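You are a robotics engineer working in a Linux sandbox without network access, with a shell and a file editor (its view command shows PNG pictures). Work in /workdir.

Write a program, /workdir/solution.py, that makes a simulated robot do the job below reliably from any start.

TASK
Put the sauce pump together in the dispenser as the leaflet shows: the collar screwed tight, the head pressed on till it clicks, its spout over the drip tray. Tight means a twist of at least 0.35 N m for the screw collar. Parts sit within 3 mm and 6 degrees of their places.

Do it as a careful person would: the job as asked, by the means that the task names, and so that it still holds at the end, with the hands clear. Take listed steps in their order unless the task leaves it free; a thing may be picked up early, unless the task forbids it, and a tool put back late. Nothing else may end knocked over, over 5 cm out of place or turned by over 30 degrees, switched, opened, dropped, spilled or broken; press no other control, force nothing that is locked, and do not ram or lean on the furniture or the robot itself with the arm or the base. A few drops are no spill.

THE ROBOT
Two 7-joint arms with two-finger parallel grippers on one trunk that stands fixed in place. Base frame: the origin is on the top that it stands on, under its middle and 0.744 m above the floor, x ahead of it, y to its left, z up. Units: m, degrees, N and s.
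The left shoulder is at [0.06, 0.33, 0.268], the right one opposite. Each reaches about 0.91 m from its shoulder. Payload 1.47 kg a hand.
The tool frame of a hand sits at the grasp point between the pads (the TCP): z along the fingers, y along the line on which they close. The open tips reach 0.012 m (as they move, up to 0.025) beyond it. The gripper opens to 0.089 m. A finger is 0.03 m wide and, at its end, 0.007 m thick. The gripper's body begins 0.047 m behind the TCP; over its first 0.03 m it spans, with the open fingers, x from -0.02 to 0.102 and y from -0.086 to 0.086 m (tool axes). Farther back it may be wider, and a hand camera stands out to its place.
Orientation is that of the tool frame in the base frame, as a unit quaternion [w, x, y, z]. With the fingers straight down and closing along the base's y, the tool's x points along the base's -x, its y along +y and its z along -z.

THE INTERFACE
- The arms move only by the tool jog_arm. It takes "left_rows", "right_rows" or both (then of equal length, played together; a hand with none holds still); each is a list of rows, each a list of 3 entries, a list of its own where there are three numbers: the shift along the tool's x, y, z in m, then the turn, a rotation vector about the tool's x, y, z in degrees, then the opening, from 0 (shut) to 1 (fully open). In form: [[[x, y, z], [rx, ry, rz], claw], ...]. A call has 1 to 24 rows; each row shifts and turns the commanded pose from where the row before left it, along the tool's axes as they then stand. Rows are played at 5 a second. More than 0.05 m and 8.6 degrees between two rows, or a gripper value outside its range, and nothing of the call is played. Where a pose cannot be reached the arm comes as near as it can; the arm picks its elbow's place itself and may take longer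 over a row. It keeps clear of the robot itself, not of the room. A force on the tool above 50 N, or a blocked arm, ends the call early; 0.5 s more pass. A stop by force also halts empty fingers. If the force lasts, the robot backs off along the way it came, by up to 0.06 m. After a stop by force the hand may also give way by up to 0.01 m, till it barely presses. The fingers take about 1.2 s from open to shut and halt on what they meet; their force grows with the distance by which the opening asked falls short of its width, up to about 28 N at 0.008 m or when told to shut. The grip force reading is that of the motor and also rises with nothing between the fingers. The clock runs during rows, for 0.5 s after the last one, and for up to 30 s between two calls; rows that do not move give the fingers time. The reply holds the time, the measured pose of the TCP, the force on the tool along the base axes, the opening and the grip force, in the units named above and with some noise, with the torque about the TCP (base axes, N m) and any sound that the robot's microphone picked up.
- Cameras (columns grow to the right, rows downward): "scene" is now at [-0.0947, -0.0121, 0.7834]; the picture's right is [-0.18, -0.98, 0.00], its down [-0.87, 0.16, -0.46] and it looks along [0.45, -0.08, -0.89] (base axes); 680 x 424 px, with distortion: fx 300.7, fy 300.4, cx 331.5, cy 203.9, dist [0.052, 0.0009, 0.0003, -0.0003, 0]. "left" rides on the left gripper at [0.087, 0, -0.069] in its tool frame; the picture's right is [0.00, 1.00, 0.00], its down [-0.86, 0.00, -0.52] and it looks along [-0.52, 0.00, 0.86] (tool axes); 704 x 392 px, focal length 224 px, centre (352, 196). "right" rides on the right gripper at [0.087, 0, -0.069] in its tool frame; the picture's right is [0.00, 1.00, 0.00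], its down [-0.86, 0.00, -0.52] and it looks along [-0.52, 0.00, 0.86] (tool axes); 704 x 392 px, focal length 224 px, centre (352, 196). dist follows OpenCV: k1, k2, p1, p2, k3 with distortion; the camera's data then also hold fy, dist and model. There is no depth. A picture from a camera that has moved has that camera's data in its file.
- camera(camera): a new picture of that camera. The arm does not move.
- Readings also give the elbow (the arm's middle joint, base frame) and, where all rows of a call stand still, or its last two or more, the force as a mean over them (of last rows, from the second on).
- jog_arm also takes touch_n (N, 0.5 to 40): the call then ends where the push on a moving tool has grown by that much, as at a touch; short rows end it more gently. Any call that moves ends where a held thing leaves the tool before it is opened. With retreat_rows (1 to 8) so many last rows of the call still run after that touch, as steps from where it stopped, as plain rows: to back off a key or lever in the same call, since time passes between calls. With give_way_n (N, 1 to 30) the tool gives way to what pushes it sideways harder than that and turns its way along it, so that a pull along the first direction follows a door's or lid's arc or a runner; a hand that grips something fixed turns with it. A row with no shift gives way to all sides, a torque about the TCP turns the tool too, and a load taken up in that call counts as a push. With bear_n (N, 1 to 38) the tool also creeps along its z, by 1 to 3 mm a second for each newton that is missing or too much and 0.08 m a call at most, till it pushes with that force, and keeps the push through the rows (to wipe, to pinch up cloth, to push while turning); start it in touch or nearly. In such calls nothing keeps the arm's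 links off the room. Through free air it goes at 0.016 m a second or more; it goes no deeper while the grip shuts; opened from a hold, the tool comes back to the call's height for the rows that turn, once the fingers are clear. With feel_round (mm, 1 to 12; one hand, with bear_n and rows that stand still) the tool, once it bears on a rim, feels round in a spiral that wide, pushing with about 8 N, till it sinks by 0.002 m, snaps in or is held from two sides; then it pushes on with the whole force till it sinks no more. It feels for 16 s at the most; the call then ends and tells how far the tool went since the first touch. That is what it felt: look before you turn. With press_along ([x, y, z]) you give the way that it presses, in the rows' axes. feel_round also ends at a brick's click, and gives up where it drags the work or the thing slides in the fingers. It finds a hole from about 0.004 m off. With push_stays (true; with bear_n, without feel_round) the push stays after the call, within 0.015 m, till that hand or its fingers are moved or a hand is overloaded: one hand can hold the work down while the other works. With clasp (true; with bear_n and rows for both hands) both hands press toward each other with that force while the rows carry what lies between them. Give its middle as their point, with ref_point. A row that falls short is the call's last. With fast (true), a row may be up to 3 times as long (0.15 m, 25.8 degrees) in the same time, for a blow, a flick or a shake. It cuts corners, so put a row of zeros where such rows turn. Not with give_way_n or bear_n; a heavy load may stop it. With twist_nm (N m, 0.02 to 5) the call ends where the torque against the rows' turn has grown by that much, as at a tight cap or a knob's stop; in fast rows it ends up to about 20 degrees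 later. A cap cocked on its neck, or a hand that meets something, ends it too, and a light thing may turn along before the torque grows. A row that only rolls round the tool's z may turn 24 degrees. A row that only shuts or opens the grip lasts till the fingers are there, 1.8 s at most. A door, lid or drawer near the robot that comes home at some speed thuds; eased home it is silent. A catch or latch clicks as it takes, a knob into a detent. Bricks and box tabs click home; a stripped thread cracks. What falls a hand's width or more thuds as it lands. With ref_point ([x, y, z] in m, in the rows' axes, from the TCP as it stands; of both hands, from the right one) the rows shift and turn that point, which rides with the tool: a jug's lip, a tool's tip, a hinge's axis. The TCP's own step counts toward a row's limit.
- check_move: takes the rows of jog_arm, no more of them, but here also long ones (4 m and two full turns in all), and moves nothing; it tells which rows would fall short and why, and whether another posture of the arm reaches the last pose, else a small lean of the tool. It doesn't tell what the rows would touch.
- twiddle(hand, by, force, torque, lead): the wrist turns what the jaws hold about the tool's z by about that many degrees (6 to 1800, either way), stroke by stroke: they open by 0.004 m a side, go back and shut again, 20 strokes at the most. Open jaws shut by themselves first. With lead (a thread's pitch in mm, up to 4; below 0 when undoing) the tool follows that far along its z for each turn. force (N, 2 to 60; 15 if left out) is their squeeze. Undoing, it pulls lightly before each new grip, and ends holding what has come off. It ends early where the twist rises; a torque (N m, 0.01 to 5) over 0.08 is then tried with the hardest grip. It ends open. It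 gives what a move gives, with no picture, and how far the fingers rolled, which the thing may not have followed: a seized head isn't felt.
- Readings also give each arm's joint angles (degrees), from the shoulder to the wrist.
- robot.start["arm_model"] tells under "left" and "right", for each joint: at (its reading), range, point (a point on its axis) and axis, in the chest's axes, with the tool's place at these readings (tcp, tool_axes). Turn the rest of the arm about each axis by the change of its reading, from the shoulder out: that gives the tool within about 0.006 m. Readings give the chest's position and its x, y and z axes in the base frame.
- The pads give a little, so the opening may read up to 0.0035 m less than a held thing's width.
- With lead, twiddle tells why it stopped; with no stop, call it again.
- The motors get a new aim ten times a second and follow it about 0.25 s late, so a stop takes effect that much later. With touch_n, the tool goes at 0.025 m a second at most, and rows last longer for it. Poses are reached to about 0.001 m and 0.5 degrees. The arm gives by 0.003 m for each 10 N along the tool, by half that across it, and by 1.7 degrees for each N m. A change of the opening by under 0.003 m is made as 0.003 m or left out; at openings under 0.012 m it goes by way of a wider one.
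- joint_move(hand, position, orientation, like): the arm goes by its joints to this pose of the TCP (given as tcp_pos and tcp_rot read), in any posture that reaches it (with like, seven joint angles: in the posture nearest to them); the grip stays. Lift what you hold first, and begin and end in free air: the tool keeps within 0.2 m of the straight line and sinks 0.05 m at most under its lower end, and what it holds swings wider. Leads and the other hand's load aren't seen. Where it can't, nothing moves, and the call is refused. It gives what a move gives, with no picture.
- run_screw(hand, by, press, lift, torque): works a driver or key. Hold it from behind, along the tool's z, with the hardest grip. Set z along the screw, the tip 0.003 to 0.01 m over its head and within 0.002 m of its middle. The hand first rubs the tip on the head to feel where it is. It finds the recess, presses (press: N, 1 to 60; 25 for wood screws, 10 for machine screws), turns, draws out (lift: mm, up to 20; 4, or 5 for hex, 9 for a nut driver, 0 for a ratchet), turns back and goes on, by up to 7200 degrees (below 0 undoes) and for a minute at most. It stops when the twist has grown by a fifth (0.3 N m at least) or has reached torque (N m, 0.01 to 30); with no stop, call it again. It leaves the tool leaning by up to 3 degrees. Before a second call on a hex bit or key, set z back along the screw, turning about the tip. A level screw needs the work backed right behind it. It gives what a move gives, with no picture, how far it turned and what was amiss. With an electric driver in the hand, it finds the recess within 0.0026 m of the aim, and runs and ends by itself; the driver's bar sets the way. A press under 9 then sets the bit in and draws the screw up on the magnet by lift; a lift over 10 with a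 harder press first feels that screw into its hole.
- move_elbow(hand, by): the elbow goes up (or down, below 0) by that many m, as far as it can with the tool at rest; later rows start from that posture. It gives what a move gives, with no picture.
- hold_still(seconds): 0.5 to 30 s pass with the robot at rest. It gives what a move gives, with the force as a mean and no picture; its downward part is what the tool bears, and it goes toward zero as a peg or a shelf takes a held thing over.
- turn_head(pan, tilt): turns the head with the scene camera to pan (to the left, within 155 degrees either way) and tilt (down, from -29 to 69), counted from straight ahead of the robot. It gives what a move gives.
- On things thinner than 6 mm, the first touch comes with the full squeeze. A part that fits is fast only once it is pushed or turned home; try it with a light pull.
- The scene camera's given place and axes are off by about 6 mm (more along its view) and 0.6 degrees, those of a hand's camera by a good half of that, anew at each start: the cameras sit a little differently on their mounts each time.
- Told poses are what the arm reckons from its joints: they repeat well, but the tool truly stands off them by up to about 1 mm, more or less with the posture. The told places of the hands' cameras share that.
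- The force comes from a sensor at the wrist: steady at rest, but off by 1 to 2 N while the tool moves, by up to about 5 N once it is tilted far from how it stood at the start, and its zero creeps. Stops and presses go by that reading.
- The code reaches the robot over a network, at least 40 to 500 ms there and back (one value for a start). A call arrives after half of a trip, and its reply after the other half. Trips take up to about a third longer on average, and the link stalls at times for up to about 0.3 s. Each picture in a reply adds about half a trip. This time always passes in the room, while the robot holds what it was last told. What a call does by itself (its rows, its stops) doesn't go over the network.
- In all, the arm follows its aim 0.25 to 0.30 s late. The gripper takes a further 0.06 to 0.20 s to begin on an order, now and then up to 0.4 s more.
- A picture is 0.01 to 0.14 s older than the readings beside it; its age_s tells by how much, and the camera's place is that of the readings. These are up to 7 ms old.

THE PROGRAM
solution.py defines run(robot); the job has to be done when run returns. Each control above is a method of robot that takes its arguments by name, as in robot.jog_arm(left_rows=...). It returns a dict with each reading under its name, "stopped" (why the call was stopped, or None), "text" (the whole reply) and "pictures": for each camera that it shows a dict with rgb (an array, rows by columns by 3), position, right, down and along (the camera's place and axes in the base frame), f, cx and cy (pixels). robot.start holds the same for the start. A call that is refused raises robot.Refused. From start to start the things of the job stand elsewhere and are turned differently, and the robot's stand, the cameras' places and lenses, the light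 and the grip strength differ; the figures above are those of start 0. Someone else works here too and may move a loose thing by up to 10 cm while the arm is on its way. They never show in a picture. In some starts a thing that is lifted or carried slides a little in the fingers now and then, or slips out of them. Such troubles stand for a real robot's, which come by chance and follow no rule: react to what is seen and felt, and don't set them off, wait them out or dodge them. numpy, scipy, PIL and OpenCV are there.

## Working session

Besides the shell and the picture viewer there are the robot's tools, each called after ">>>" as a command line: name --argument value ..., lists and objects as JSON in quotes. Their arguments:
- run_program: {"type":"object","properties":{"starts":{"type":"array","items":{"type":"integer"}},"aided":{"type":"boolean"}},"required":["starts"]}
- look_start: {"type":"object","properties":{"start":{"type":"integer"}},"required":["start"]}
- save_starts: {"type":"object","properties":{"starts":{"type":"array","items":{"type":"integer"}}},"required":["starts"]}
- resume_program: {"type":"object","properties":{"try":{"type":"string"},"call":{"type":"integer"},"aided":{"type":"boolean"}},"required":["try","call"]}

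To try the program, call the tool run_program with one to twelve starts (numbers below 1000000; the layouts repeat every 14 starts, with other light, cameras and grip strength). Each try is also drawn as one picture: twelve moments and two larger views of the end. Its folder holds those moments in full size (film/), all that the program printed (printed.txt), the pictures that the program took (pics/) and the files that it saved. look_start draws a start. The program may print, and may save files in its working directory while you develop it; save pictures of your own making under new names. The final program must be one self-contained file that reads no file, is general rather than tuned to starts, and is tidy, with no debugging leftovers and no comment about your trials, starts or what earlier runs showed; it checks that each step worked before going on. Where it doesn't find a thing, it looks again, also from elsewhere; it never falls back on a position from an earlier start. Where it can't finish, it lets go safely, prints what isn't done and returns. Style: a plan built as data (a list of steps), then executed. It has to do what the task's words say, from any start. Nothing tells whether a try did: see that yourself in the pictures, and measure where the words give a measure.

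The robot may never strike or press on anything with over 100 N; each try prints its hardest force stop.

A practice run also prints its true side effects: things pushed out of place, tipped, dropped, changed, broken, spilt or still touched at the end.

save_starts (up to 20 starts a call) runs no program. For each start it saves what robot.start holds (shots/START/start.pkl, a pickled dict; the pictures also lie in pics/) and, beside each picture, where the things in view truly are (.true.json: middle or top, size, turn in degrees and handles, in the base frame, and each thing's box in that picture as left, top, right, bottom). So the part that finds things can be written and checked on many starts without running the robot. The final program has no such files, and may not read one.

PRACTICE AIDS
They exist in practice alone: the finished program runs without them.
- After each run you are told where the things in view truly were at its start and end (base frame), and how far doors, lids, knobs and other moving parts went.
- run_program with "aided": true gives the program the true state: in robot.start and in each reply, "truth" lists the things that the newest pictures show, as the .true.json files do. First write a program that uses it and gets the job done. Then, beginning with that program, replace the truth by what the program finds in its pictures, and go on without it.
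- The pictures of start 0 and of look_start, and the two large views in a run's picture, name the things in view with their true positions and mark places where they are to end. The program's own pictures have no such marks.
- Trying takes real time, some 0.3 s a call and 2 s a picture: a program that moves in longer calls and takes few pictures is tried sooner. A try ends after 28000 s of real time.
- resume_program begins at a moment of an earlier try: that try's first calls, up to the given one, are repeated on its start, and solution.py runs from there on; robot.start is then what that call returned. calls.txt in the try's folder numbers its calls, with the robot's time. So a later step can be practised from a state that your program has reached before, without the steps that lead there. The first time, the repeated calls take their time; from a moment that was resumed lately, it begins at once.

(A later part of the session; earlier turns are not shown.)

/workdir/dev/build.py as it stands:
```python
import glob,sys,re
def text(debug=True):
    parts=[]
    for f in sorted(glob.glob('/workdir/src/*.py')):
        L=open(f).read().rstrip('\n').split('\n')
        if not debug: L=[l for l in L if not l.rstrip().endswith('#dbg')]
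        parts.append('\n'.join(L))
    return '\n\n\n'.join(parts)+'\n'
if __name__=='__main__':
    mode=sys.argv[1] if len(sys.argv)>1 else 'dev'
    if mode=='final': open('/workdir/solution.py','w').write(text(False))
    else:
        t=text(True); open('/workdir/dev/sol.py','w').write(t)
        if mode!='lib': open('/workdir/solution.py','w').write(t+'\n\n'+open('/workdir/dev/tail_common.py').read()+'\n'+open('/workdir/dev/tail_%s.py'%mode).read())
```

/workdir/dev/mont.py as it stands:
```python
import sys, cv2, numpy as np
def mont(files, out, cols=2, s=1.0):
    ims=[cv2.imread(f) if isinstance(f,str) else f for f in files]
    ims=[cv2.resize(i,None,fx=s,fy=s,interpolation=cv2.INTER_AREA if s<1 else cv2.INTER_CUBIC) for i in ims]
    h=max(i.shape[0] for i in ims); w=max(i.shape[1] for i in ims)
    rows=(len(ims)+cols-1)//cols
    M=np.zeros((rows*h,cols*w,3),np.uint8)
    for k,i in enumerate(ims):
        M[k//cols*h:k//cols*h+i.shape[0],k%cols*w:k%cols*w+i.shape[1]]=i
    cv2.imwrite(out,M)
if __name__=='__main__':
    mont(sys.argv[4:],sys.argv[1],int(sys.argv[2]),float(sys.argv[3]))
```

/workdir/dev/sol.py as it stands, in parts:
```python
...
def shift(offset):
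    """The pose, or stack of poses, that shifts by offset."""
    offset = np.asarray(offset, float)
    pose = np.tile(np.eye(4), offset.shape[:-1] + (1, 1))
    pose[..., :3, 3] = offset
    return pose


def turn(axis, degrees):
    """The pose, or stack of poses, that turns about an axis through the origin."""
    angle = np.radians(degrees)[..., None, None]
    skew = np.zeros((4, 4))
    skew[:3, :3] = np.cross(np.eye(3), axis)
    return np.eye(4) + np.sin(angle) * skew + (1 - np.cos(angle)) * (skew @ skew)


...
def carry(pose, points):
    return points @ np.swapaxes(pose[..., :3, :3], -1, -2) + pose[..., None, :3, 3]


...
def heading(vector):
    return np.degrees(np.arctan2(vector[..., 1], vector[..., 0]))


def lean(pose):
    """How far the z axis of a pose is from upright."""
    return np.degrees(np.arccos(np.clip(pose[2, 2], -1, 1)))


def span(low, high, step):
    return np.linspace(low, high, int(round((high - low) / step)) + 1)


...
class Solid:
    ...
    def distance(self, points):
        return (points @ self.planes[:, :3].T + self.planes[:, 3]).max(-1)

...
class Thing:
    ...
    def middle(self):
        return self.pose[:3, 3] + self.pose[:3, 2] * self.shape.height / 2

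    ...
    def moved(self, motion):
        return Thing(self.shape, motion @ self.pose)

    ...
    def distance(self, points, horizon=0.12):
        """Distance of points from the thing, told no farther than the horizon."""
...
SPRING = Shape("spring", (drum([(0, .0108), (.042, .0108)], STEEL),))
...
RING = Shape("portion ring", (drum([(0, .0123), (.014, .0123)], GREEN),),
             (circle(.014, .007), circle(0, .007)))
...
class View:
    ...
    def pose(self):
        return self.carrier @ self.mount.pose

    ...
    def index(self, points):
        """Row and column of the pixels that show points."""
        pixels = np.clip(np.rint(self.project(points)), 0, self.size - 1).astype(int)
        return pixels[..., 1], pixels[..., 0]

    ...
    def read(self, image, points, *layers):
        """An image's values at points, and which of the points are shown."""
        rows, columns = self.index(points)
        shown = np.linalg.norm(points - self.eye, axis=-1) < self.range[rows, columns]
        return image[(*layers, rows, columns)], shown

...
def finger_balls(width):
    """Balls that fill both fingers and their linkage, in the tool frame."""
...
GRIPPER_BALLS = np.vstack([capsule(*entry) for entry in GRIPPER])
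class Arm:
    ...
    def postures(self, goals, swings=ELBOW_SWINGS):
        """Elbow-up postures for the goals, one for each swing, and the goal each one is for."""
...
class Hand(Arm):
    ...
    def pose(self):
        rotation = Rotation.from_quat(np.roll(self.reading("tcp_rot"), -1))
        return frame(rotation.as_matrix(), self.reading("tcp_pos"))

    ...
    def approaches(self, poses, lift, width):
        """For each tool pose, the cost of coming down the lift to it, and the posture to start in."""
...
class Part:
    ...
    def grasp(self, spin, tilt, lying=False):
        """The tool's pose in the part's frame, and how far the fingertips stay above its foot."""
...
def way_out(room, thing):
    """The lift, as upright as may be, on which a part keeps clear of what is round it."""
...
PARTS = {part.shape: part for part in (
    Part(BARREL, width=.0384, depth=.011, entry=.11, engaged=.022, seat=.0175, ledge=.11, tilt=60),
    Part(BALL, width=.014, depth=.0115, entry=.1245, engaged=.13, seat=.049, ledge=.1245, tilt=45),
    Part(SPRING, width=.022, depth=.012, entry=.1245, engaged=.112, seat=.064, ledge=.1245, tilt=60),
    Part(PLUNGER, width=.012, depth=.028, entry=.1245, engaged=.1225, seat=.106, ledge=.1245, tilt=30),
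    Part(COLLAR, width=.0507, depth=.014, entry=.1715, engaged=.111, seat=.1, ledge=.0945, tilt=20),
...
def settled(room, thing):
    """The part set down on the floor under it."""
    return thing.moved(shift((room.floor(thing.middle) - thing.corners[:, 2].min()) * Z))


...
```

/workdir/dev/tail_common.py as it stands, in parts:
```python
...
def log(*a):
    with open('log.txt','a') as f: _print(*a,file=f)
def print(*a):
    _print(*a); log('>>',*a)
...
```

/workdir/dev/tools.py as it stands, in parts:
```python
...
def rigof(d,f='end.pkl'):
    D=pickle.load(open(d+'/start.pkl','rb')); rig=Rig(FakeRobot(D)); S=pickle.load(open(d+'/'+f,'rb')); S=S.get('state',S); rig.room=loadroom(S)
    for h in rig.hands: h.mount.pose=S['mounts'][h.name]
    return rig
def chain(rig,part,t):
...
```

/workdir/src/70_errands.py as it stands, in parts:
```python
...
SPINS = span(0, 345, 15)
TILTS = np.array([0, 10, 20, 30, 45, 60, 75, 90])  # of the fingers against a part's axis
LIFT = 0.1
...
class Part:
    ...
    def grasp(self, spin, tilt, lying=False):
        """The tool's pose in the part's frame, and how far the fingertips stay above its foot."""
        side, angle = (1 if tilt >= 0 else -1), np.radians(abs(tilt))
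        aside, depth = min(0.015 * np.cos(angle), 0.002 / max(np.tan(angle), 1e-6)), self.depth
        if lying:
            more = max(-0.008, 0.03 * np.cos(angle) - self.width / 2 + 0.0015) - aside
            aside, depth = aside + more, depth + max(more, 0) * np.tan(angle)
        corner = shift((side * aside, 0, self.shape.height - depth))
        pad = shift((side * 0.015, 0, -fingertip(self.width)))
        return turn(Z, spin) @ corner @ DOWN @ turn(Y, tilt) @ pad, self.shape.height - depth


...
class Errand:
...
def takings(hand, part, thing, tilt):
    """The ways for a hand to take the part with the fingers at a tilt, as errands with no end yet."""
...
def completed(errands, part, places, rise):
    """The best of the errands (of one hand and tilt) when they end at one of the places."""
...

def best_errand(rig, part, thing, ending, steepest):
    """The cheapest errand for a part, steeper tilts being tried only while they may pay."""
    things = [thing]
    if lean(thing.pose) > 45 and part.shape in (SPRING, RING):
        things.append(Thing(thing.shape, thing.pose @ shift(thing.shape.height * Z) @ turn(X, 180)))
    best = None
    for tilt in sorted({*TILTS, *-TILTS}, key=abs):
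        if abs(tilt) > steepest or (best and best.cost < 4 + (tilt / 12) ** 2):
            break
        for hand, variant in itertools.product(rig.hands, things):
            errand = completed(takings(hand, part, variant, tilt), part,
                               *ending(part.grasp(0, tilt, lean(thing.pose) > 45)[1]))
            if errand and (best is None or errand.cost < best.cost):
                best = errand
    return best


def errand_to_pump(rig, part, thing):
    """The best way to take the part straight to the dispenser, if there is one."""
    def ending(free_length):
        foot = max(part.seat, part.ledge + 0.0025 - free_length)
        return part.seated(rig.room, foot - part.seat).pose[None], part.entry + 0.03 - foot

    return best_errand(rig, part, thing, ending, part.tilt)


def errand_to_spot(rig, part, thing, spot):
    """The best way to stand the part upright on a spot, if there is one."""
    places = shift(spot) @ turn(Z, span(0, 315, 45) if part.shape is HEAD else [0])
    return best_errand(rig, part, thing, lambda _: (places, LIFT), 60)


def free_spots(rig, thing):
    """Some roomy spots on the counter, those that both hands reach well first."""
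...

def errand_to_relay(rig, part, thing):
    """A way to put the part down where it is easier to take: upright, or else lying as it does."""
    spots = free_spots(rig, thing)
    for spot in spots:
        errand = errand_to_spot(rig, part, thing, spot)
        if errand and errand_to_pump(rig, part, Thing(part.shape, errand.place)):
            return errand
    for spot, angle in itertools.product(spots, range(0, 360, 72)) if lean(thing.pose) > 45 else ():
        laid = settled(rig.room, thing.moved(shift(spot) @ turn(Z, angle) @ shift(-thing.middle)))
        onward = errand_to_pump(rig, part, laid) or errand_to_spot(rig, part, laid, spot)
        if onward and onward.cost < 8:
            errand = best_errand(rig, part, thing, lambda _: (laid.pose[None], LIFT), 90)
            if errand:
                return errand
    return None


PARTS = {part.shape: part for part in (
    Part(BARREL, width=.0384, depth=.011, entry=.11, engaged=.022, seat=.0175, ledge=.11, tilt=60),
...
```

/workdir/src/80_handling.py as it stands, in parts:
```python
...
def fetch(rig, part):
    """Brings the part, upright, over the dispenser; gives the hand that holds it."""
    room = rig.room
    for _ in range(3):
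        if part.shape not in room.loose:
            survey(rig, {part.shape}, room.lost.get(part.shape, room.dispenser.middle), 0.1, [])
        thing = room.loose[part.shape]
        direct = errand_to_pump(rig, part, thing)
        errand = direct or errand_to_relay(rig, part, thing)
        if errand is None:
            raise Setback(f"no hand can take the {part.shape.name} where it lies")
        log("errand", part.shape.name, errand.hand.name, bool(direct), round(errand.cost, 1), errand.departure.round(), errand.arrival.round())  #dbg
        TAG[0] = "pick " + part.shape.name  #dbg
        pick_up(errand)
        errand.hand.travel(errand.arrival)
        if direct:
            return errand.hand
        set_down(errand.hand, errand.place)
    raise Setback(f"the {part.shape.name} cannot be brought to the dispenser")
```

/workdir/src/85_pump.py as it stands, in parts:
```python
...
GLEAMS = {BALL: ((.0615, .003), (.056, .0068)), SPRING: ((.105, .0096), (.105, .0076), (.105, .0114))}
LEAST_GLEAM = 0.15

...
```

```bash
cd /workdir && cat src/50_room.py src/75_survey.py; cat dev/tools.py dev/t26.py dev/tail_common.py dev/lg.sh
```

```text
# ---------------------------------------------------------------- the room

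CAN = Shape("can", DISPENSER.solids[2:], DISPENSER.rims)
NEIGHBOURS_HEIGHT = 0.33
FURNITURE_BELIEF = 0.25


class Room:
    """What is known of the counter and of the things on it."""

    def __init__(self, dispenser, bases):
        self.dispenser = dispenser
        self.leaflet = self.stand = None
        self.footplates = [Thing(FOOTPLATE, shift(base)) for base in bases]
        self.loose = {}  # the parts on the counter
        self.fitted = {}  # the poses, in the dispenser's frame, of the parts that are in it
        self.lost = {}  # where parts that have gone missing were last
        self.views = []  # the close views taken so far

    @property
    def top(self):
        return self.dispenser.pose[2, 3] - 0.003

    @property
    def clutter(self):
        """How high above the counter a part may stand, seen or not."""
        return 0.008 + (PLUNGER if BARREL in self.fitted else BARREL).height

    @property
    def furniture(self):
        things = [self.dispenser, *self.footplates]
        things += [Thing(TENT, self.leaflet.pose)] if self.leaflet else []
        return things + ([self.stand] if self.stand else [])

    @property
    def pump(self):
        return [Thing(shape, self.dispenser.pose @ pose) for shape, pose in self.fitted.items()]

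    @property
    def things(self):
        return [*self.furniture, *self.pump, *self.loose.values()]

    def cells(self, step, border=0.0):
        """Points that cover the counter."""
        xs, ys = (span(low + border, high - border, step) for low, high in (DEPTH, LENGTH))
        return carry(self.dispenser.pose, grid(xs, ys, [-0.003]))

    def floor(self, point):
        """The height of what a small thing at this place would rest on."""
        heights = [self.top]
        for thing in self.furniture:
            for solid in thing.shape.solids:
                level = np.r_[thing.local(point)[:2], solid.middle[2]]
                if solid.colour == FLOOR and solid.distance(level) < 0:
                    heights.append(thing.pose[2, 3] + solid.corners[:, 2].max())
        return max(heights)

    def distance(self, points, skip=()):
        """Distance from the things, from the wall and from what may stand beyond the counter's ends."""
        x, y, z = np.moveaxis(self.dispenser.local(points), -1, 0)
        beyond = np.maximum(LENGTH[1] + 0.05 - abs(y), z - NEIGHBOURS_HEIGHT)
        distances = [thing.distance(points) for thing in self.things if thing.shape not in skip]
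        return np.min([x - DEPTH[0] - 0.012, beyond, *distances], axis=0)


def find_dispenser(view):
    """The best guess at the dispenser in a wide view, and its support."""
    tiles = [Thing(CAN, shift(place)) for place in grid(span(-.2, .9, .1), span(-.8, .8, .1), [0])]
    cans = [search([tile], [view], patch(0.048, 0.004)) for tile in tiles if view.shows(tile.middle)]
    fits = []
    for can, _ in sorted(cans, key=lambda entry: -entry[1])[:8]:
        turned = [Thing(DISPENSER, can.pose @ turn(Z, angle)) for angle in range(0, 360, 6)]
        dispenser, _ = search(turned, [view], patch(0.003, 0.003))
        dispenser = align(dispenser, [view], slack(.01, .01, .0003, rz=5))
        fits.append((dispenser, support(dispenser, [view])[0]))
    return max(fits, key=lambda entry: entry[1], default=(None, 0))


def find_leaflet(room, views):
    """The leaflet, as the pale card behind the dispenser, and its support."""
    behind = room.dispenser.pose @ shift((-0.28, 0, -0.003))
    turned = [Thing(LEAFLET, behind @ turn(Z, 90 + angle)) for angle in span(-40, 40, 2.5)]
    offsets = grid(span(-.15, .15, .0075), span(-.24, .24, .0075), [0]) @ behind[:3, :3].T
    return refit(search(turned, views, offsets, pallor)[0], views, pallor)


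def find_stand(room, views):
    """The drying stand, as the blue thing on the counter, and its support."""
    places, blue = room.cells(0.006) + 0.006 * Z, []
    for view in views:
        red, _, deep = np.log(view.rgb[view.index(places)] + 6.0).T
        shown = view.shows(places)
        blue.append(places[shown & (deep - red > 0.45) & (deep - np.median(deep[shown]) > 0.3)])
    blue = np.vstack(blue)
    if len(blue) < 50:
        return None, 0
    middle = np.r_[np.median(blue, axis=0)[:2], room.top]
    turned = [Thing(STAND, shift(middle) @ turn(Z, angle)) for angle in range(0, 360, 4)]
    return refit(search(turned, views, patch(0.06, 0.004))[0], views)


def refit(thing, views, measure=support):
    """A piece of furniture fitted to the views from near its pose, and its support."""
    turned = [Thing(thing.shape, thing.pose @ turn(Z, angle)) for angle in span(-3, 3, 1)]
    thing, _ = search(turned, views, patch(0.03, 0.003), measure)
    thing = align(thing, views, slack(.003, .003, .001, rz=1))
    return thing, measure(thing, views)[0]
# ---------------------------------------------------------------- looking round

LOOK_HEIGHT = 0.21
MOST_VIEWS = 16


def sharpness(distance):
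    """How surely a hand camera would show the smallest part from a distance."""
    return np.clip((0.52 - distance) / 0.2, 0, 1)


def unblocked(room, eye, points, balls):
    """Which points neither the furniture nor the robot's balls hide from the eye."""
    rays, middles = points - eye, balls[:, :3] - eye
    along = np.clip(unit(rays) @ middles.T, 0, np.linalg.norm(rays, axis=1)[:, None])
    free = (unit(rays)[:, None] * along[..., None] - middles) ** 2 @ np.ones(3) > balls[:, 3] ** 2
    return free.all(1) & ~np.any([thing.hides(points, eye) for thing in room.furniture], axis=0)


def plan_lookouts(rig):
    """Gives each hand the postures from which it can safely look down on the counter."""
    places = shift(rig.room.cells(0.08) + LOOK_HEIGHT * Z)
    poses = (places[:, None] @ turn(Z, span(0, 315, 45)) @ DOWN).reshape(-1, 4, 4)
    for hand in rig.hands:
        postures, _ = hand.postures(poses, swings=[0])
        spare = hand.room_to_spare(postures, FULL_OPENING, level=rig.room.clutter, alone=True)
        apart = np.linalg.norm((hand.tool(postures)[:, :3, 3] - hand.other.base)[:, :2], axis=1)
        hand.lookouts = postures[(spare.min(1) > ROUTE_MARGIN) & (apart > 0.25)
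                                 & (hand.strain(postures) < 0.5)]


def best_lookouts(hand, points, worth, earlier):
    """The hand's lookouts with their merit: what they show of the points, from a new side."""
    cameras = hand.tool(hand.lookouts) @ hand.mount.pose
    x, y, z = np.moveaxis(carry(inverse(cameras), points), -1, 0)
    framed = (abs(x) < 1.3 * z) & (abs(y + 0.1 * z) < 0.66 * z)
    gains = worth * framed * sharpness(np.sqrt(x * x + y * y + z * z))
    gains /= (1 + sweep(hand.lookouts, hand.posture) / 250 + hand.misgiving(hand.lookouts))[:, None]
    for view in earlier:
        change = np.linalg.norm((cameras - view.pose)[:, :3] @ (0, 0.1, 0, 1), axis=1)
        gains *= np.minimum(change / 0.12, 1)[:, None]
    found = []
    for k in np.argsort(-gains.sum(1))[:120]:
        near, posture = gains[k] > 0, hand.lookouts[k]
        free = unblocked(hand.rig.room, cameras[k, :3, 3], points[near], hand.blinds(posture))
        found.append((gains[k, near] @ free, hand, posture))
    return found


def look_at(hands, points, worth, earlier):
    """Takes the best new view of the points that one of the hands can get to."""
    options = [entry for hand in hands for entry in best_lookouts(hand, points, worth, earlier)]
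    for _, hand, posture in sorted(options, key=lambda entry: -entry[0])[:24:4]:
        try:
            hand.visit(posture)
            return hand.look()
        except Setback as setback:
            print(f"Going to look: {setback}.")
    raise Setback("no hand can get to a place to look from")


def calibrate(hand):
    """Finds the camera's true place from the fingers and from views of the dispenser."""
    room, views = hand.rig.room, []
    points = carry(room.dispenser.pose, np.vstack([SCREWS + 0.004 * Z, circle(0.113, 0.06, 8)]))
    for _ in range(3):
        views.append(look_at([hand], points, 1, views))
        if len(views) == 1:
            centre_on_fingers(views[0])
            room.dispenser, _ = refit(room.dispenser, views)
        room.dispenser = align(room.dispenser, views, slack(.01, .01, .01, rz=2), calibrate=True)
        for view in views:
            view.uncover()
        log("   calibrate", hand.name, fmt(inverse(NOMINAL) @ hand.mount.pose), fmt(room.dispenser.pose), support(room.dispenser, views))  #dbg
    return views


def survey(rig, wanted, centre, spread, views):
    """Looks round, nearer the centre first, until the wanted parts are found for sure."""
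    room, guesses = rig.room, []
    cells = room.cells(0.03, border=0.015) + 0.012 * Z
    for _ in range(MOST_VIEWS):
        if views:
            sure, guesses = recognise(room, views, wanted)
            room.loose.update(sure)
            wanted = wanted - set(sure)
            if not wanted:
                return
        points = np.vstack([cells, *(thing.middle for thing in guesses)])
        worth = np.exp(-np.linalg.norm(points - centre, axis=1) / spread)
        guessed = np.arange(len(points)) >= len(cells)
        worth[guessed] = 0.1 * worth.sum()
        for view in views:
            seen = view.shows(points) * sharpness(np.linalg.norm(points - view.eye, axis=1))
            worth *= 1 - np.where(guessed, 0.6, 0.95) * seen
        views.append(look_at(rig.hands, points, worth, views))
    raise Setback("I cannot find the " + ", ".join(shape.name for shape in wanted))
import sys,pickle,glob,json,time,os
sys.path.insert(0,'/workdir/dev')
import build; open('/workdir/dev/sol.py','w').write(build.text(True))
from sol import *
from mont import mont
import sol; sol.log=lambda *a:None
np.set_printoptions(precision=4,suppress=True,linewidth=170)
def toolpose(L,h):
    w,x,y,z=L[h+'_tcp_rot']; return frame(Rotation.from_quat([x,y,z,w]).as_matrix(),L[h+'_tcp_pos'])
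NOMINAL=frame(Rotation.from_matrix(np.array([[0,1,0],[-0.8563,0,-0.5165],[-0.5165,0,0.8563]]).T).as_matrix(),[0.087,0,-0.069])
def oldview(f,h,mount):
    D=pickle.load(open(f,'rb')); L=D['last']
    return View(D['pic'],toolpose(L,h),mount,np.zeros((0,4)),L[h+'_gripper_width'])
def crop(view,things,centre=None,half=50,s=5,gamma=0.75,pts=None,dots=True):
    if centre is None: centre=view.project(things[0].middle)
    if np.isscalar(half): half=(half,half)
    o=np.array(centre)-half; M=np.array([[s,0,-o[0]*s],[0,s,-o[1]*s]],float)
    im=cv2.warpAffine(view.rgb[:,:,::-1].copy(),M,(int(2*half[0]*s),int(2*half[1]*s)),flags=cv2.INTER_CUBIC); im=(255*(im/255.)**gamma).astype(np.uint8)
    P=[] if pts is None else [pts]
    for t in things:
        p,n=view.outline(t); P.append(p[view.shows(p)])
    if dots and P:
        for u in (view.project(np.vstack(P))-o)*s:
            if abs(u).max()<1e4: cv2.circle(im,(int(u[0]*8),int(u[1]*8)),8 if s>1.5 else 5,(255,0,255),-1,cv2.LINE_AA,3)
    return im
def label(im,t):
    cv2.putText(im,str(t),(3,14),0,0.45,(0,0,0),3); cv2.putText(im,str(t),(3,14),0,0.45,(0,255,255),1); return im
def fmt(T): return (T[:3,3]*1000).round(1).tolist(),Rotation.from_matrix(T[:3,:3]).as_rotvec(degrees=True).round(2).tolist()
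NAMES={'pump barrel':BARREL,'valve ball':BALL,'pump spring':SPRING,'pump plunger':PLUNGER,'portion ring':RING,'screw collar':COLLAR,'pump head':HEAD,'drying stand':STAND,'sauce pump leaflet':LEAFLET}
def true_thing(t):
    sh=NAMES[t['name']]; c=np.array(t['centre'],float); yaw=t['yaw']
    if sh is HEAD: yaw-=90; c-=0.0345*turn(Z,yaw)[:3,0]
    if sh is BALL or t['tilt']<20: return Thing(sh,shift(c-Z*sh.height/2)@turn(Z,yaw))
    return Thing(sh,shift(c)@turn(Z,yaw+90)@turn(Y,90)@shift(-Z*sh.height/2))
def truths(s):
    T={}
    top=None
    for k in [s]+[k for k in SHOTS if k%14==s%14]:
      for c in ('scene','left','right'):
        for t in json.load(open(f'/workdir/shots/{k}/pics/000_{c}.true.json'))['things']:
            if t['name'] in NAMES: T.setdefault(NAMES[t['name']].name,true_thing(t))
    return T
M0=Mount(NOMINAL@twist(np.r_[-.0061,-.0008,-.0018,np.radians([.02,.24,.13])]))
M32=Mount(NOMINAL@twist(np.r_[.0008,.0039,-.0026,np.radians([.14,.21,.08])]))
def startview(s):
    D=pickle.load(open(f'/workdir/shots/{s}/start.pkl','rb')); arms={h:Arm(D['arm_model'][h],np.array(D['chest position'])) for h in('left','right')}
    balls=np.vstack([MAST_BALLS]+[a.balls(np.array(D[h+'_joint angles']),FULL_OPENING)[0] for h,a in arms.items()])
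    p=D['pictures']['scene']; return View(p,told_pose(p),Mount(np.eye(4)),balls+[0,0,0,.008]),arms,D
SHOTS=sorted(int(s) for s in os.listdir('/workdir/shots'))
class FakeRobot:
    class Refused(Exception): pass
    def __init__(s,D): s.start=D; s.state=dict(D); s.n=0
    def joint_move(s,hand,position,orientation,like):
        s.state=dict(s.state); s.state.update({hand+'_joint angles':like,hand+'_tcp_pos':position,hand+'_tcp_rot':orientation,'stopped':None}); s.n+=1; return s.state
def fakerig(s):
    v,arms,D=startview(s); rig=Rig(FakeRobot(D)); T=truths(s); lay=pickle.load(open('/workdir/dev/layouts_raw.pkl','rb'))
    P=np.mean([lay[k] for k in lay if k%14==s%14],0); P=shift([P[0,3],P[1,3],T['leaflet'].pose[2,3]+.003])@turn(Z,heading(P[:3,0]))
    rig.room=room=Room(Thing(DISPENSER,P),[h.base for h in rig.hands]); room.leaflet=T['leaflet']; room.stand=T.get('drying stand') or find_stand(room,[v])[0]
    room.loose={t.shape:t for t in T.values() if t.shape in PARTS}
    for t in room.loose.values():
        if lean(t.pose)<45: t.pose[2,3]=room.floor(t.pose[:3,3])
    return rig
BYNAME={s.name:s for s in PARTS}
def loadroom(S):
    room=Room(Thing(DISPENSER,S['dispenser'].copy()),S['bases'])
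    if S['leaflet'] is not None: room.leaflet=Thing(LEAFLET,S['leaflet'].copy())
    if S['stand'] is not None: room.stand=Thing(STAND,S['stand'].copy())
    room.loose={BYNAME[k]:Thing(BYNAME[k],v.copy()) for k,v in S['loose'].items()}; room.fitted={BYNAME[k]:v.copy() for k,v in S['fitted'].items()}
    return room
def loadview(f,mounts=None):
    D=pickle.load(open(f,'rb')); pic=D['pic']; pic['rgb']=cv2.imdecode(pic['png'],1)
    m=mounts[D['hand']] if mounts else Mount(D['state']['mounts'][D['hand']].copy())
    if int(f.split('runs/')[1][:3])<=16: D['balls'][:,3]+=np.where((D['balls'][:,3]>.005)&(D['balls'][:,3]<.016),.0053,0)
    v=View(pic,D['carrier'],m,D['balls'],D['width']); v.D=D; v.truth={NAMES[t['name']]:true_thing(t) for t in D['truth'] or [] if t['name'] in NAMES}; return v
def loadrun(d):
    F=sorted(glob.glob(d+'/v???.pkl')); S=pickle.load(open(d+'/end.pkl','rb')) if os.path.exists(d+'/end.pkl') else pickle.load(open(F[-1],'rb'))['state']
    mounts={k:Mount(v) for k,v in S['mounts'].items()}; V=[loadview(f,mounts) for f in F]; T={}
    for v in V:
        for k,t in v.truth.items(): T.setdefault(k,t)
    return loadroom(S),V,T
SURVEYS=sorted(glob.glob('/workdir/runs/01[456]_start*'),key=lambda d:int(d.split('start')[-1])%14)
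def rigof(d,f='end.pkl'):
    D=pickle.load(open(d+'/start.pkl','rb')); rig=Rig(FakeRobot(D)); S=pickle.load(open(d+'/'+f,'rb')); S=S.get('state',S); rig.room=loadroom(S)
    for h in rig.hands: h.mount.pose=S['mounts'][h.name]
    return rig
def chain(rig,part,t):
    out=[]
    for k in range(4):
        t0=time.time(); rig.room.loose[part.shape]=t; d=errand_to_pump(rig,part,t); e=d or errand_to_relay(rig,part,t)
        if not e: return out+['NONE %.0fs'%(time.time()-t0)]
        out.append('%s %s c%.1f tilt%.0f lean%.0f %.0fs'%('pump' if d else 'relay',e.hand.name[0],e.cost,180-lean(e.grasp),lean(e.place),time.time()-t0))
        if d: return out
        t=Thing(part.shape,e.place)
    return out+['LONG']
from tools import *
for d in sys.argv[1:]:
    rig=rigof(d); print(d,chain(rig,PARTS[SPRING],rig.room.loose[SPRING]))
import pickle, time
np.set_printoptions(precision=4, suppress=True, linewidth=200)
NOMINAL=frame(Rotation.from_matrix(np.array([[0,1,0],[-0.8563,0,-0.5165],[-0.5165,0,0.8563]]).T).as_matrix(),[0.087,0,-0.069])
def fmt(T): return (T[:3,3]*1000).round(1).tolist(),Rotation.from_matrix(T[:3,:3]).as_rotvec(degrees=True).round(2).tolist()
COUNT=[0]; TAG=['']; TRUTH={}
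def state(rig):
    r=rig.room
    return dict(dispenser=r.dispenser.pose.copy(),leaflet=r.leaflet and r.leaflet.pose.copy(),stand=r.stand and r.stand.pose.copy(),loose={k.name:t.pose.copy() for k,t in r.loose.items()},fitted={k.name:t.copy() for k,t in r.fitted.items()},mounts={h.name:h.mount.pose.copy() for h in rig.hands},bases=[h.base for h in rig.hands])
def record(hand, view, reply):
    pic=dict(reply['pictures'][hand.name]); pic['png']=cv2.imencode('.png',pic.pop('rgb'))[1]
    for t in reply.get('truth',[]): TRUTH[t['name']]=t
    pickle.dump(dict(pic=pic,hand=hand.name,carrier=view.carrier,balls=view.balls,width=view.width,truth=reply.get('truth'),tag=TAG[0],load=hand.load and (hand.load.shape.name,hand.load.pose.copy()),state=state(hand.rig),time=hand.rig.reply['time']),open('v%03d.pkl'%COUNT[0],'wb'))
    log('   picture',COUNT[0],hand.name,TAG[0],'t=%.0f'%hand.rig.reply['time'],'cpu=%.0f'%time.process_time())
    COUNT[0]+=1
_print=print
def log(*a):
    with open('log.txt','a') as f: _print(*a,file=f)
def print(*a):
    _print(*a); log('>>',*a)
NAMES={'pump barrel':BARREL,'valve ball':BALL,'pump spring':SPRING,'pump plunger':PLUNGER,'portion ring':RING,'screw collar':COLLAR,'pump head':HEAD}
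def wrong(thing, pose=np.eye(4)):
    for n,t in TRUTH.items():
        if NAMES.get(n) is thing.shape:
            c=thing.corners; lo,hi=thing.shape.corners.min(0),thing.shape.corners.max(0); mid=carry(thing.pose,((lo+hi)/2)[None])[0]
            if thing.shape is HEAD: mid=carry(thing.pose,np.array([[.0345,0,.0145]]))[0]
            return 'err',((mid-t['centre'])@pose[:3,:3]*1000).round(1).tolist(),'lean %.1f/%s'%(lean(thing.pose),t['tilt']),'yaw %.0f'%wrap(heading(thing.pose[:3,0])-t['yaw']+90) if thing.shape is HEAD else ''
def begin(robot):
    rig=Rig(robot); view=rig.overview()
    dispenser,s=find_dispenser(view)
    room=rig.room=Room(dispenser,[h.base for h in rig.hands])
    room.leaflet,s=find_leaflet(room,[view]); room.stand,s=find_stand(room,[view])
    plan_lookouts(rig); views=[]; TAG[0]='survey'
    for h in rig.hands: views+=calibrate(h)
    room.leaflet,a=refit(room.leaflet,views,pallor); room.stand,b=refit(room.stand,views); log('furniture',a,b)
    survey(rig,set(PARTS),room.dispenser.middle,0.3,views)
    for t in room.loose.values(): log('found',t.shape.name,wrong(t))
    return rig
def resumed(robot,d,f='end.pkl',load=None):
    s=int(d.split('start')[-1]); import os
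    D=pickle.load(open(f'/workdir/{d}/start.pkl' if os.path.exists(f'/workdir/{d}/start.pkl') else f'/workdir/shots/{s}/start.pkl','rb'))
    class R: pass
    r=R(); r.start=D; rig=Rig(r); rig.robot=robot; rig.call('hold_still',seconds=0.5)
    S=pickle.load(open(f'/workdir/{d}/{f}','rb')); V=S; S=S.get('state',S); B={s.name:s for s in PARTS}
    room=rig.room=Room(Thing(DISPENSER,S['dispenser']),S['bases']); room.leaflet=Thing(LEAFLET,S['leaflet']); room.stand=Thing(STAND,S['stand'])
    room.loose={B[k]:Thing(B[k],v) for k,v in S['loose'].items()}; room.fitted={B[k]:v for k,v in S["fitted"].items()}
    for h in rig.hands:
        h.mount.pose=S['mounts'][h.name]; h.claw=min(1,h.width/FULL_OPENING); h.perch=h.pose[:3,3]
        if V.get('load') and V['hand']==h.name: h.load=Thing(B[V['load'][0]],V['load'][1]); h.claw=0
    plan_lookouts(rig)
    return rig
def keep_start(robot):
    pickle.dump({**robot.start,'pictures':{k:{a:b for a,b in p.items() if a!='rgb'} for k,p in robot.start['pictures'].items()}},open('start.pkl','wb'))
def keep_state(rig,n):
    pickle.dump(state(rig),open('end.pkl','wb')); pickle.dump(state(rig),open('s%02d.pkl'%n,'wb'))
for d in "$@"; do echo "== $d"; grep -E "${P:-errand|in hand|fitted|lowered|inspect|stroke|>>|Error}" $d/log.txt | cut -c1-${W:-170}; grep -A12 Traceback $d/printed.txt; done
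```

```bash
cd /workdir && cat > dev/t27.py <<'EOF'
from tools import *
rig=rigof('runs/022_start119'); room=rig.room; part=PARTS[SPRING]; thing=room.loose[SPRING]
for t in room.things: print(t.shape.name,t.middle,heading(t.pose[:3,0]))
things=[thing,Thing(thing.shape, thing.pose @ shift(thing.shape.height * Z) @ turn(X, 180))]
print('lift',way_out(room,thing))
for hand in rig.hands:
  for vi,v in enumerate(things):
    for tilt in (30,-30,45,-45,60,-60,75,-75,90,-90):
        spin=heading(-v.pose[2]) + (180 if tilt > 0 else 0)
        g=part.grasp(spin,tilt,True)[0]; pose=v.pose@g
        # gripper-only clearance
        out=[]
        for name,balls in (('grip',GRIPPER_BALLS),('fing',finger_balls(part.opening))):
            P=carry(pose,balls[:,:3])
            d={t.shape.name:(t.distance(P)-balls[:,3]).min() for t in room.things}
            d['floor']=(P[:,2]-balls[:,3]-room.top).min()
            k=min(d,key=d.get); out.append('%s %s %.1f'%(name,k,d[k]*1000))
        post,_=hand.postures(pose[None])
        c,_=hand.approaches(pose[None],way_out(room,thing),part.opening)
        print(hand.name,vi,tilt,out,len(post),c.round(1))
EOF
python dev/t27.py
```

```text
dispenser [0.4096 0.0784 0.0527] 102.20142558275622
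footplate [0.0601 0.3301 0.008 ] 0.0
footplate [ 0.0601 -0.3299  0.008 ] 0.0
leaflet with its prop [ 0.5442 -0.1466  0.1305] -166.64236957062707
drying stand [0.6392 0.1648 0.0258] -168.19419852954977
barrel [0.4096 0.0784 0.0667] 102.20142558275622
ball [0.4096 0.0784 0.0537] 102.20142558275622
portion ring [0.3121 0.2832 0.    ] -0.00017873171931390313
head [ 0.2107 -0.0404  0.0078] 160.42401459548802
collar [0.1844 0.1479 0.0074] -0.012220256315743668
plunger [0.3846 0.2382 0.0258] -0.0129487277862853
spring [0.3522 0.2172 0.0042] 74.0
lift [0.  0.  0.1]
left 0 30 ['grip floor -29.7', 'fing plunger -11.2'] 5 [inf]
left 0 -30 ['grip floor 20.3', 'fing plunger -11.2'] 2 [inf]
left 0 45 ['grip floor 3.6', 'fing plunger -12.2'] 5 [inf]
left 0 -45 ['grip plunger 17.1', 'fing plunger -12.2'] 3 [inf]
left 0 60 ['grip plunger 10.7', 'fing plunger -11.2'] 5 [inf]
left 0 -60 ['grip plunger 10.7', 'fing plunger -11.2'] 5 [inf]
left 0 75 ['grip plunger 6.5', 'fing plunger -11.6'] 5 [inf]
left 0 -75 ['grip plunger 6.5', 'fing plunger -11.6'] 5 [inf]
left 0 90 ['grip plunger 6.6', 'fing plunger -13.1'] 5 [inf]
left 0 -90 ['grip plunger 6.6', 'fing plunger -13.1'] 5 [inf]
left 1 30 ['grip floor -29.7', 'fing dispenser -16.5'] 5 [inf]
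left 1 -30 ['grip dispenser -14.3', 'fing dispenser -16.5'] 2 [inf]
left 1 45 ['grip dispenser -17.2', 'fing dispenser -9.3'] 5 [inf]
left 1 -45 ['grip dispenser -17.2', 'fing dispenser -9.3'] 3 [inf]
left 1 60 ['grip dispenser -3.4', 'fing dispenser -5.9'] 5 [inf]
left 1 -60 ['grip dispenser -3.4', 'fing dispenser -5.9'] 5 [inf]
left 1 75 ['grip dispenser 8.3', 'fing dispenser -6.4'] 5 [inf]
left 1 -75 ['grip dispenser 8.3', 'fing dispenser -6.4'] 5 [inf]
left 1 90 ['grip dispenser 14.0', 'fing dispenser -5.8'] 5 [inf]
left 1 -90 ['grip plunger 24.2', 'fing dispenser -5.8'] 5 [inf]
right 0 30 ['grip floor -29.7', 'fing plunger -11.2'] 0 [inf]
right 0 -30 ['grip floor 20.3', 'fing plunger -11.2'] 0 [inf]
right 0 45 ['grip floor 3.6', 'fing plunger -12.2'] 0 [inf]
right 0 -45 ['grip plunger 17.1', 'fing plunger -12.2'] 0 [inf]
right 0 60 ['grip plunger 10.7', 'fing plunger -11.2'] 0 [inf]
right 0 -60 ['grip plunger 10.7', 'fing plunger -11.2'] 0 [inf]
right 0 75 ['grip plunger 6.5', 'fing plunger -11.6'] 5 [inf]
right 0 -75 ['grip plunger 6.5', 'fing plunger -11.6'] 2 [inf]
right 0 90 ['grip plunger 6.6', 'fing plunger -13.1'] 5 [inf]
right 0 -90 ['grip plunger 6.6', 'fing plunger -13.1'] 2 [inf]
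right 1 30 ['grip floor -29.7', 'fing dispenser -16.5'] 4 [inf]
right 1 -30 ['grip dispenser -14.3', 'fing dispenser -16.5'] 5 [inf]
right 1 45 ['grip dispenser -17.2', 'fing dispenser -9.3'] 4 [inf]
right 1 -45 ['grip dispenser -17.2', 'fing dispenser -9.3'] 5 [inf]
right 1 60 ['grip dispenser -3.4', 'fing dispenser -5.9'] 3 [inf]
right 1 -60 ['grip dispenser -3.4', 'fing dispenser -5.9'] 3 [inf]
right 1 75 ['grip dispenser 8.3', 'fing dispenser -6.4'] 4 [inf]
right 1 -75 ['grip dispenser 8.3', 'fing dispenser -6.4'] 5 [inf]
right 1 90 ['grip dispenser 14.0', 'fing dispenser -5.8'] 3 [inf]
right 1 -90 ['grip plunger 24.2', 'fing dispenser -5.8'] 5 [inf]
```

```bash
cd /workdir && python - <<'EOF'
import re
p='src/70_errands.py'; s=open(p).read()
s=s.replace("more = max(-0.008, 0.03 * np.cos(angle)","more = max(-0.005, 0.03 * np.cos(angle)")
old=s[s.index("def best_errand"):s.index("def errand_to_pump")]
new='''def either_way(thing):
    """The thing; if it lies and its ends are alike, also the same thing end for end."""
    if lean(thing.pose) < 45 or thing.shape not in (SPRING, RING):
        return [thing]
    return [thing, Thing(thing.shape, thing.pose @ shift(thing.shape.height * Z) @ turn(X, 180))]


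def cheapest(errands):
    return min(filter(None, errands), key=lambda errand: errand.cost, default=None)


def best_errand(rig, part, thing, ending, steepest):
    """The cheapest errand for a part, steeper tilts being tried only while they may pay."""
    best = None
    for tilt in sorted({*TILTS, *-TILTS}, key=abs):
        if abs(tilt) > steepest or (best and best.cost < 4 + (tilt / 12) ** 2):
            break
        places, rise = ending(part.grasp(0, tilt, lean(thing.pose) > 45)[1])
        best = cheapest([best, *(completed(takings(hand, part, variant, tilt), part, places, rise)
                                 for hand in rig.hands for variant in either_way(thing))])
    return best


'''
s=s.replace(old,new)
old=s[s.index("def errand_to_relay"):s.index("PARTS = {")]
new='''def errand_to_stand(rig, part, thing):
    """A way to stand the part up where it can be taken to the dispenser, if there is one."""
    for spot in free_spots(rig, thing):
        errand = errand_to_spot(rig, part, thing, spot)
        if errand and errand_to_pump(rig, part, Thing(part.shape, errand.place)):
            return errand
    return None


def errand_to_lay(rig, part, thing):
    """A way to lay a lying part down where it can be taken by its end, if there is one."""
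    holds = list(itertools.product(span(part.depth, 0.036, 0.006), either_way(thing), (90, -90)))
    ways = [[errand for depth, variant, tilt in holds
             for errand in takings(hand, replace(part, depth=depth), variant, tilt)]
            for hand in rig.hands if lean(thing.pose) > 45]
    for spot, angle in itertools.product(free_spots(rig, thing), range(0, 360, 72)) if any(ways) else ():
        laid = settled(rig.room, thing.moved(shift(spot) @ turn(Z, angle) @ shift(-thing.middle)))
        onward = errand_to_pump(rig, part, laid) or errand_to_spot(rig, part, laid, spot)
        if onward and onward.cost < 8:
            errand = cheapest(completed(way, part, laid.pose[None], LIFT) for way in ways)
            if errand:
                return errand
    return None


def errand_to_clear(rig, part, thing):
    """A way to take a close neighbour out of the part's way, if there is one."""
    others = [other for other in rig.room.loose.values() if other.shape is not part.shape]
    for other in sorted(others, key=lambda other: other.distance(thing.middle[None])[0]):
        if other.distance(thing.middle[None])[0] < 0.06:
            job = rig, PARTS[other.shape], other
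            errand = errand_to_stand(*job) or errand_to_lay(*job)
            if errand:
                return errand
    return None


'''
s=s.replace(old,new)
s=s.replace("TILTS = np.array([0, 10, 20, 30, 45, 60, 75, 90])","TILTS = np.array([0, 10, 20, 30, 45, 60])")
open(p,'w').write(s)
p='src/80_handling.py'; s=open(p).read()
s=s.replace('''        thing = room.loose[part.shape]
        direct = errand_to_pump(rig, part, thing)
        errand = direct or errand_to_relay(rig, part, thing)
''','''        job = rig, part, room.loose[part.shape]
        direct = errand_to_pump(*job)
        errand = direct or errand_to_stand(*job) or errand_to_lay(*job) or errand_to_clear(*job)
''').replace("    for _ in range(3):\n        if part.shape not in room.loose:","    for _ in range(5):\n        if part.shape not in room.loose:")
s=s.replace('log("errand", part.shape.name, errand.hand.name, bool(direct), round(errand.cost, 1),','log("errand", errand.thing.shape.name, errand.hand.name, bool(direct), round(errand.cost, 1), "tilt", round(180 - lean(errand.grasp)), "lean", round(lean(errand.thing.pose)),')
open(p,'w').write(s)
p='src/85_pump.py'; s=open(p).read()
s=s.replace("LEAST_GLEAM = 0.15","LEAST_GLEAM = 0.2")
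open(p,'w').write(s)
p='dev/tools.py'; s=open(p).read()
old=s[s.index("def chain"):]
new='''def chain(rig,part,t):
    out=[]; rig.room.loose[part.shape]=t
    for k in range(5):
        t0=time.time(); job=rig,part,rig.room.loose[part.shape]; d=errand_to_pump(*job); e=d or errand_to_stand(*job) or errand_to_lay(*job) or errand_to_clear(*job)
        if not e: return out+['NONE %.0fs'%(time.time()-t0)]
        out.append('%s %s c%.1f tilt%.0f lean%.0f %.0fs'%('pump' if d else e.thing.shape.name,e.hand.name[0],e.cost,180-lean(e.grasp),lean(e.place),time.time()-t0))
        if d: return out
        rig.room.loose[e.thing.shape]=Thing(e.thing.shape,e.place)
    return out+['LONG']
'''
s=s.replace(old,new); open(p,'w').write(s)
EOF
python dev/t26.py runs/022_start118 runs/022_start119
```

```text
runs/022_start118 ['spring r c1.4 tilt90 lean90 5s', 'pump r c5.3 tilt45 lean0 1s']
runs/022_start119 ['spring r c1.8 tilt90 lean90 5s', 'pump r c8.3 tilt30 lean0 0s']
```

```bash
cd /workdir && python dev/build.py main && python -c "import solution"
```

```text
(no output)
```

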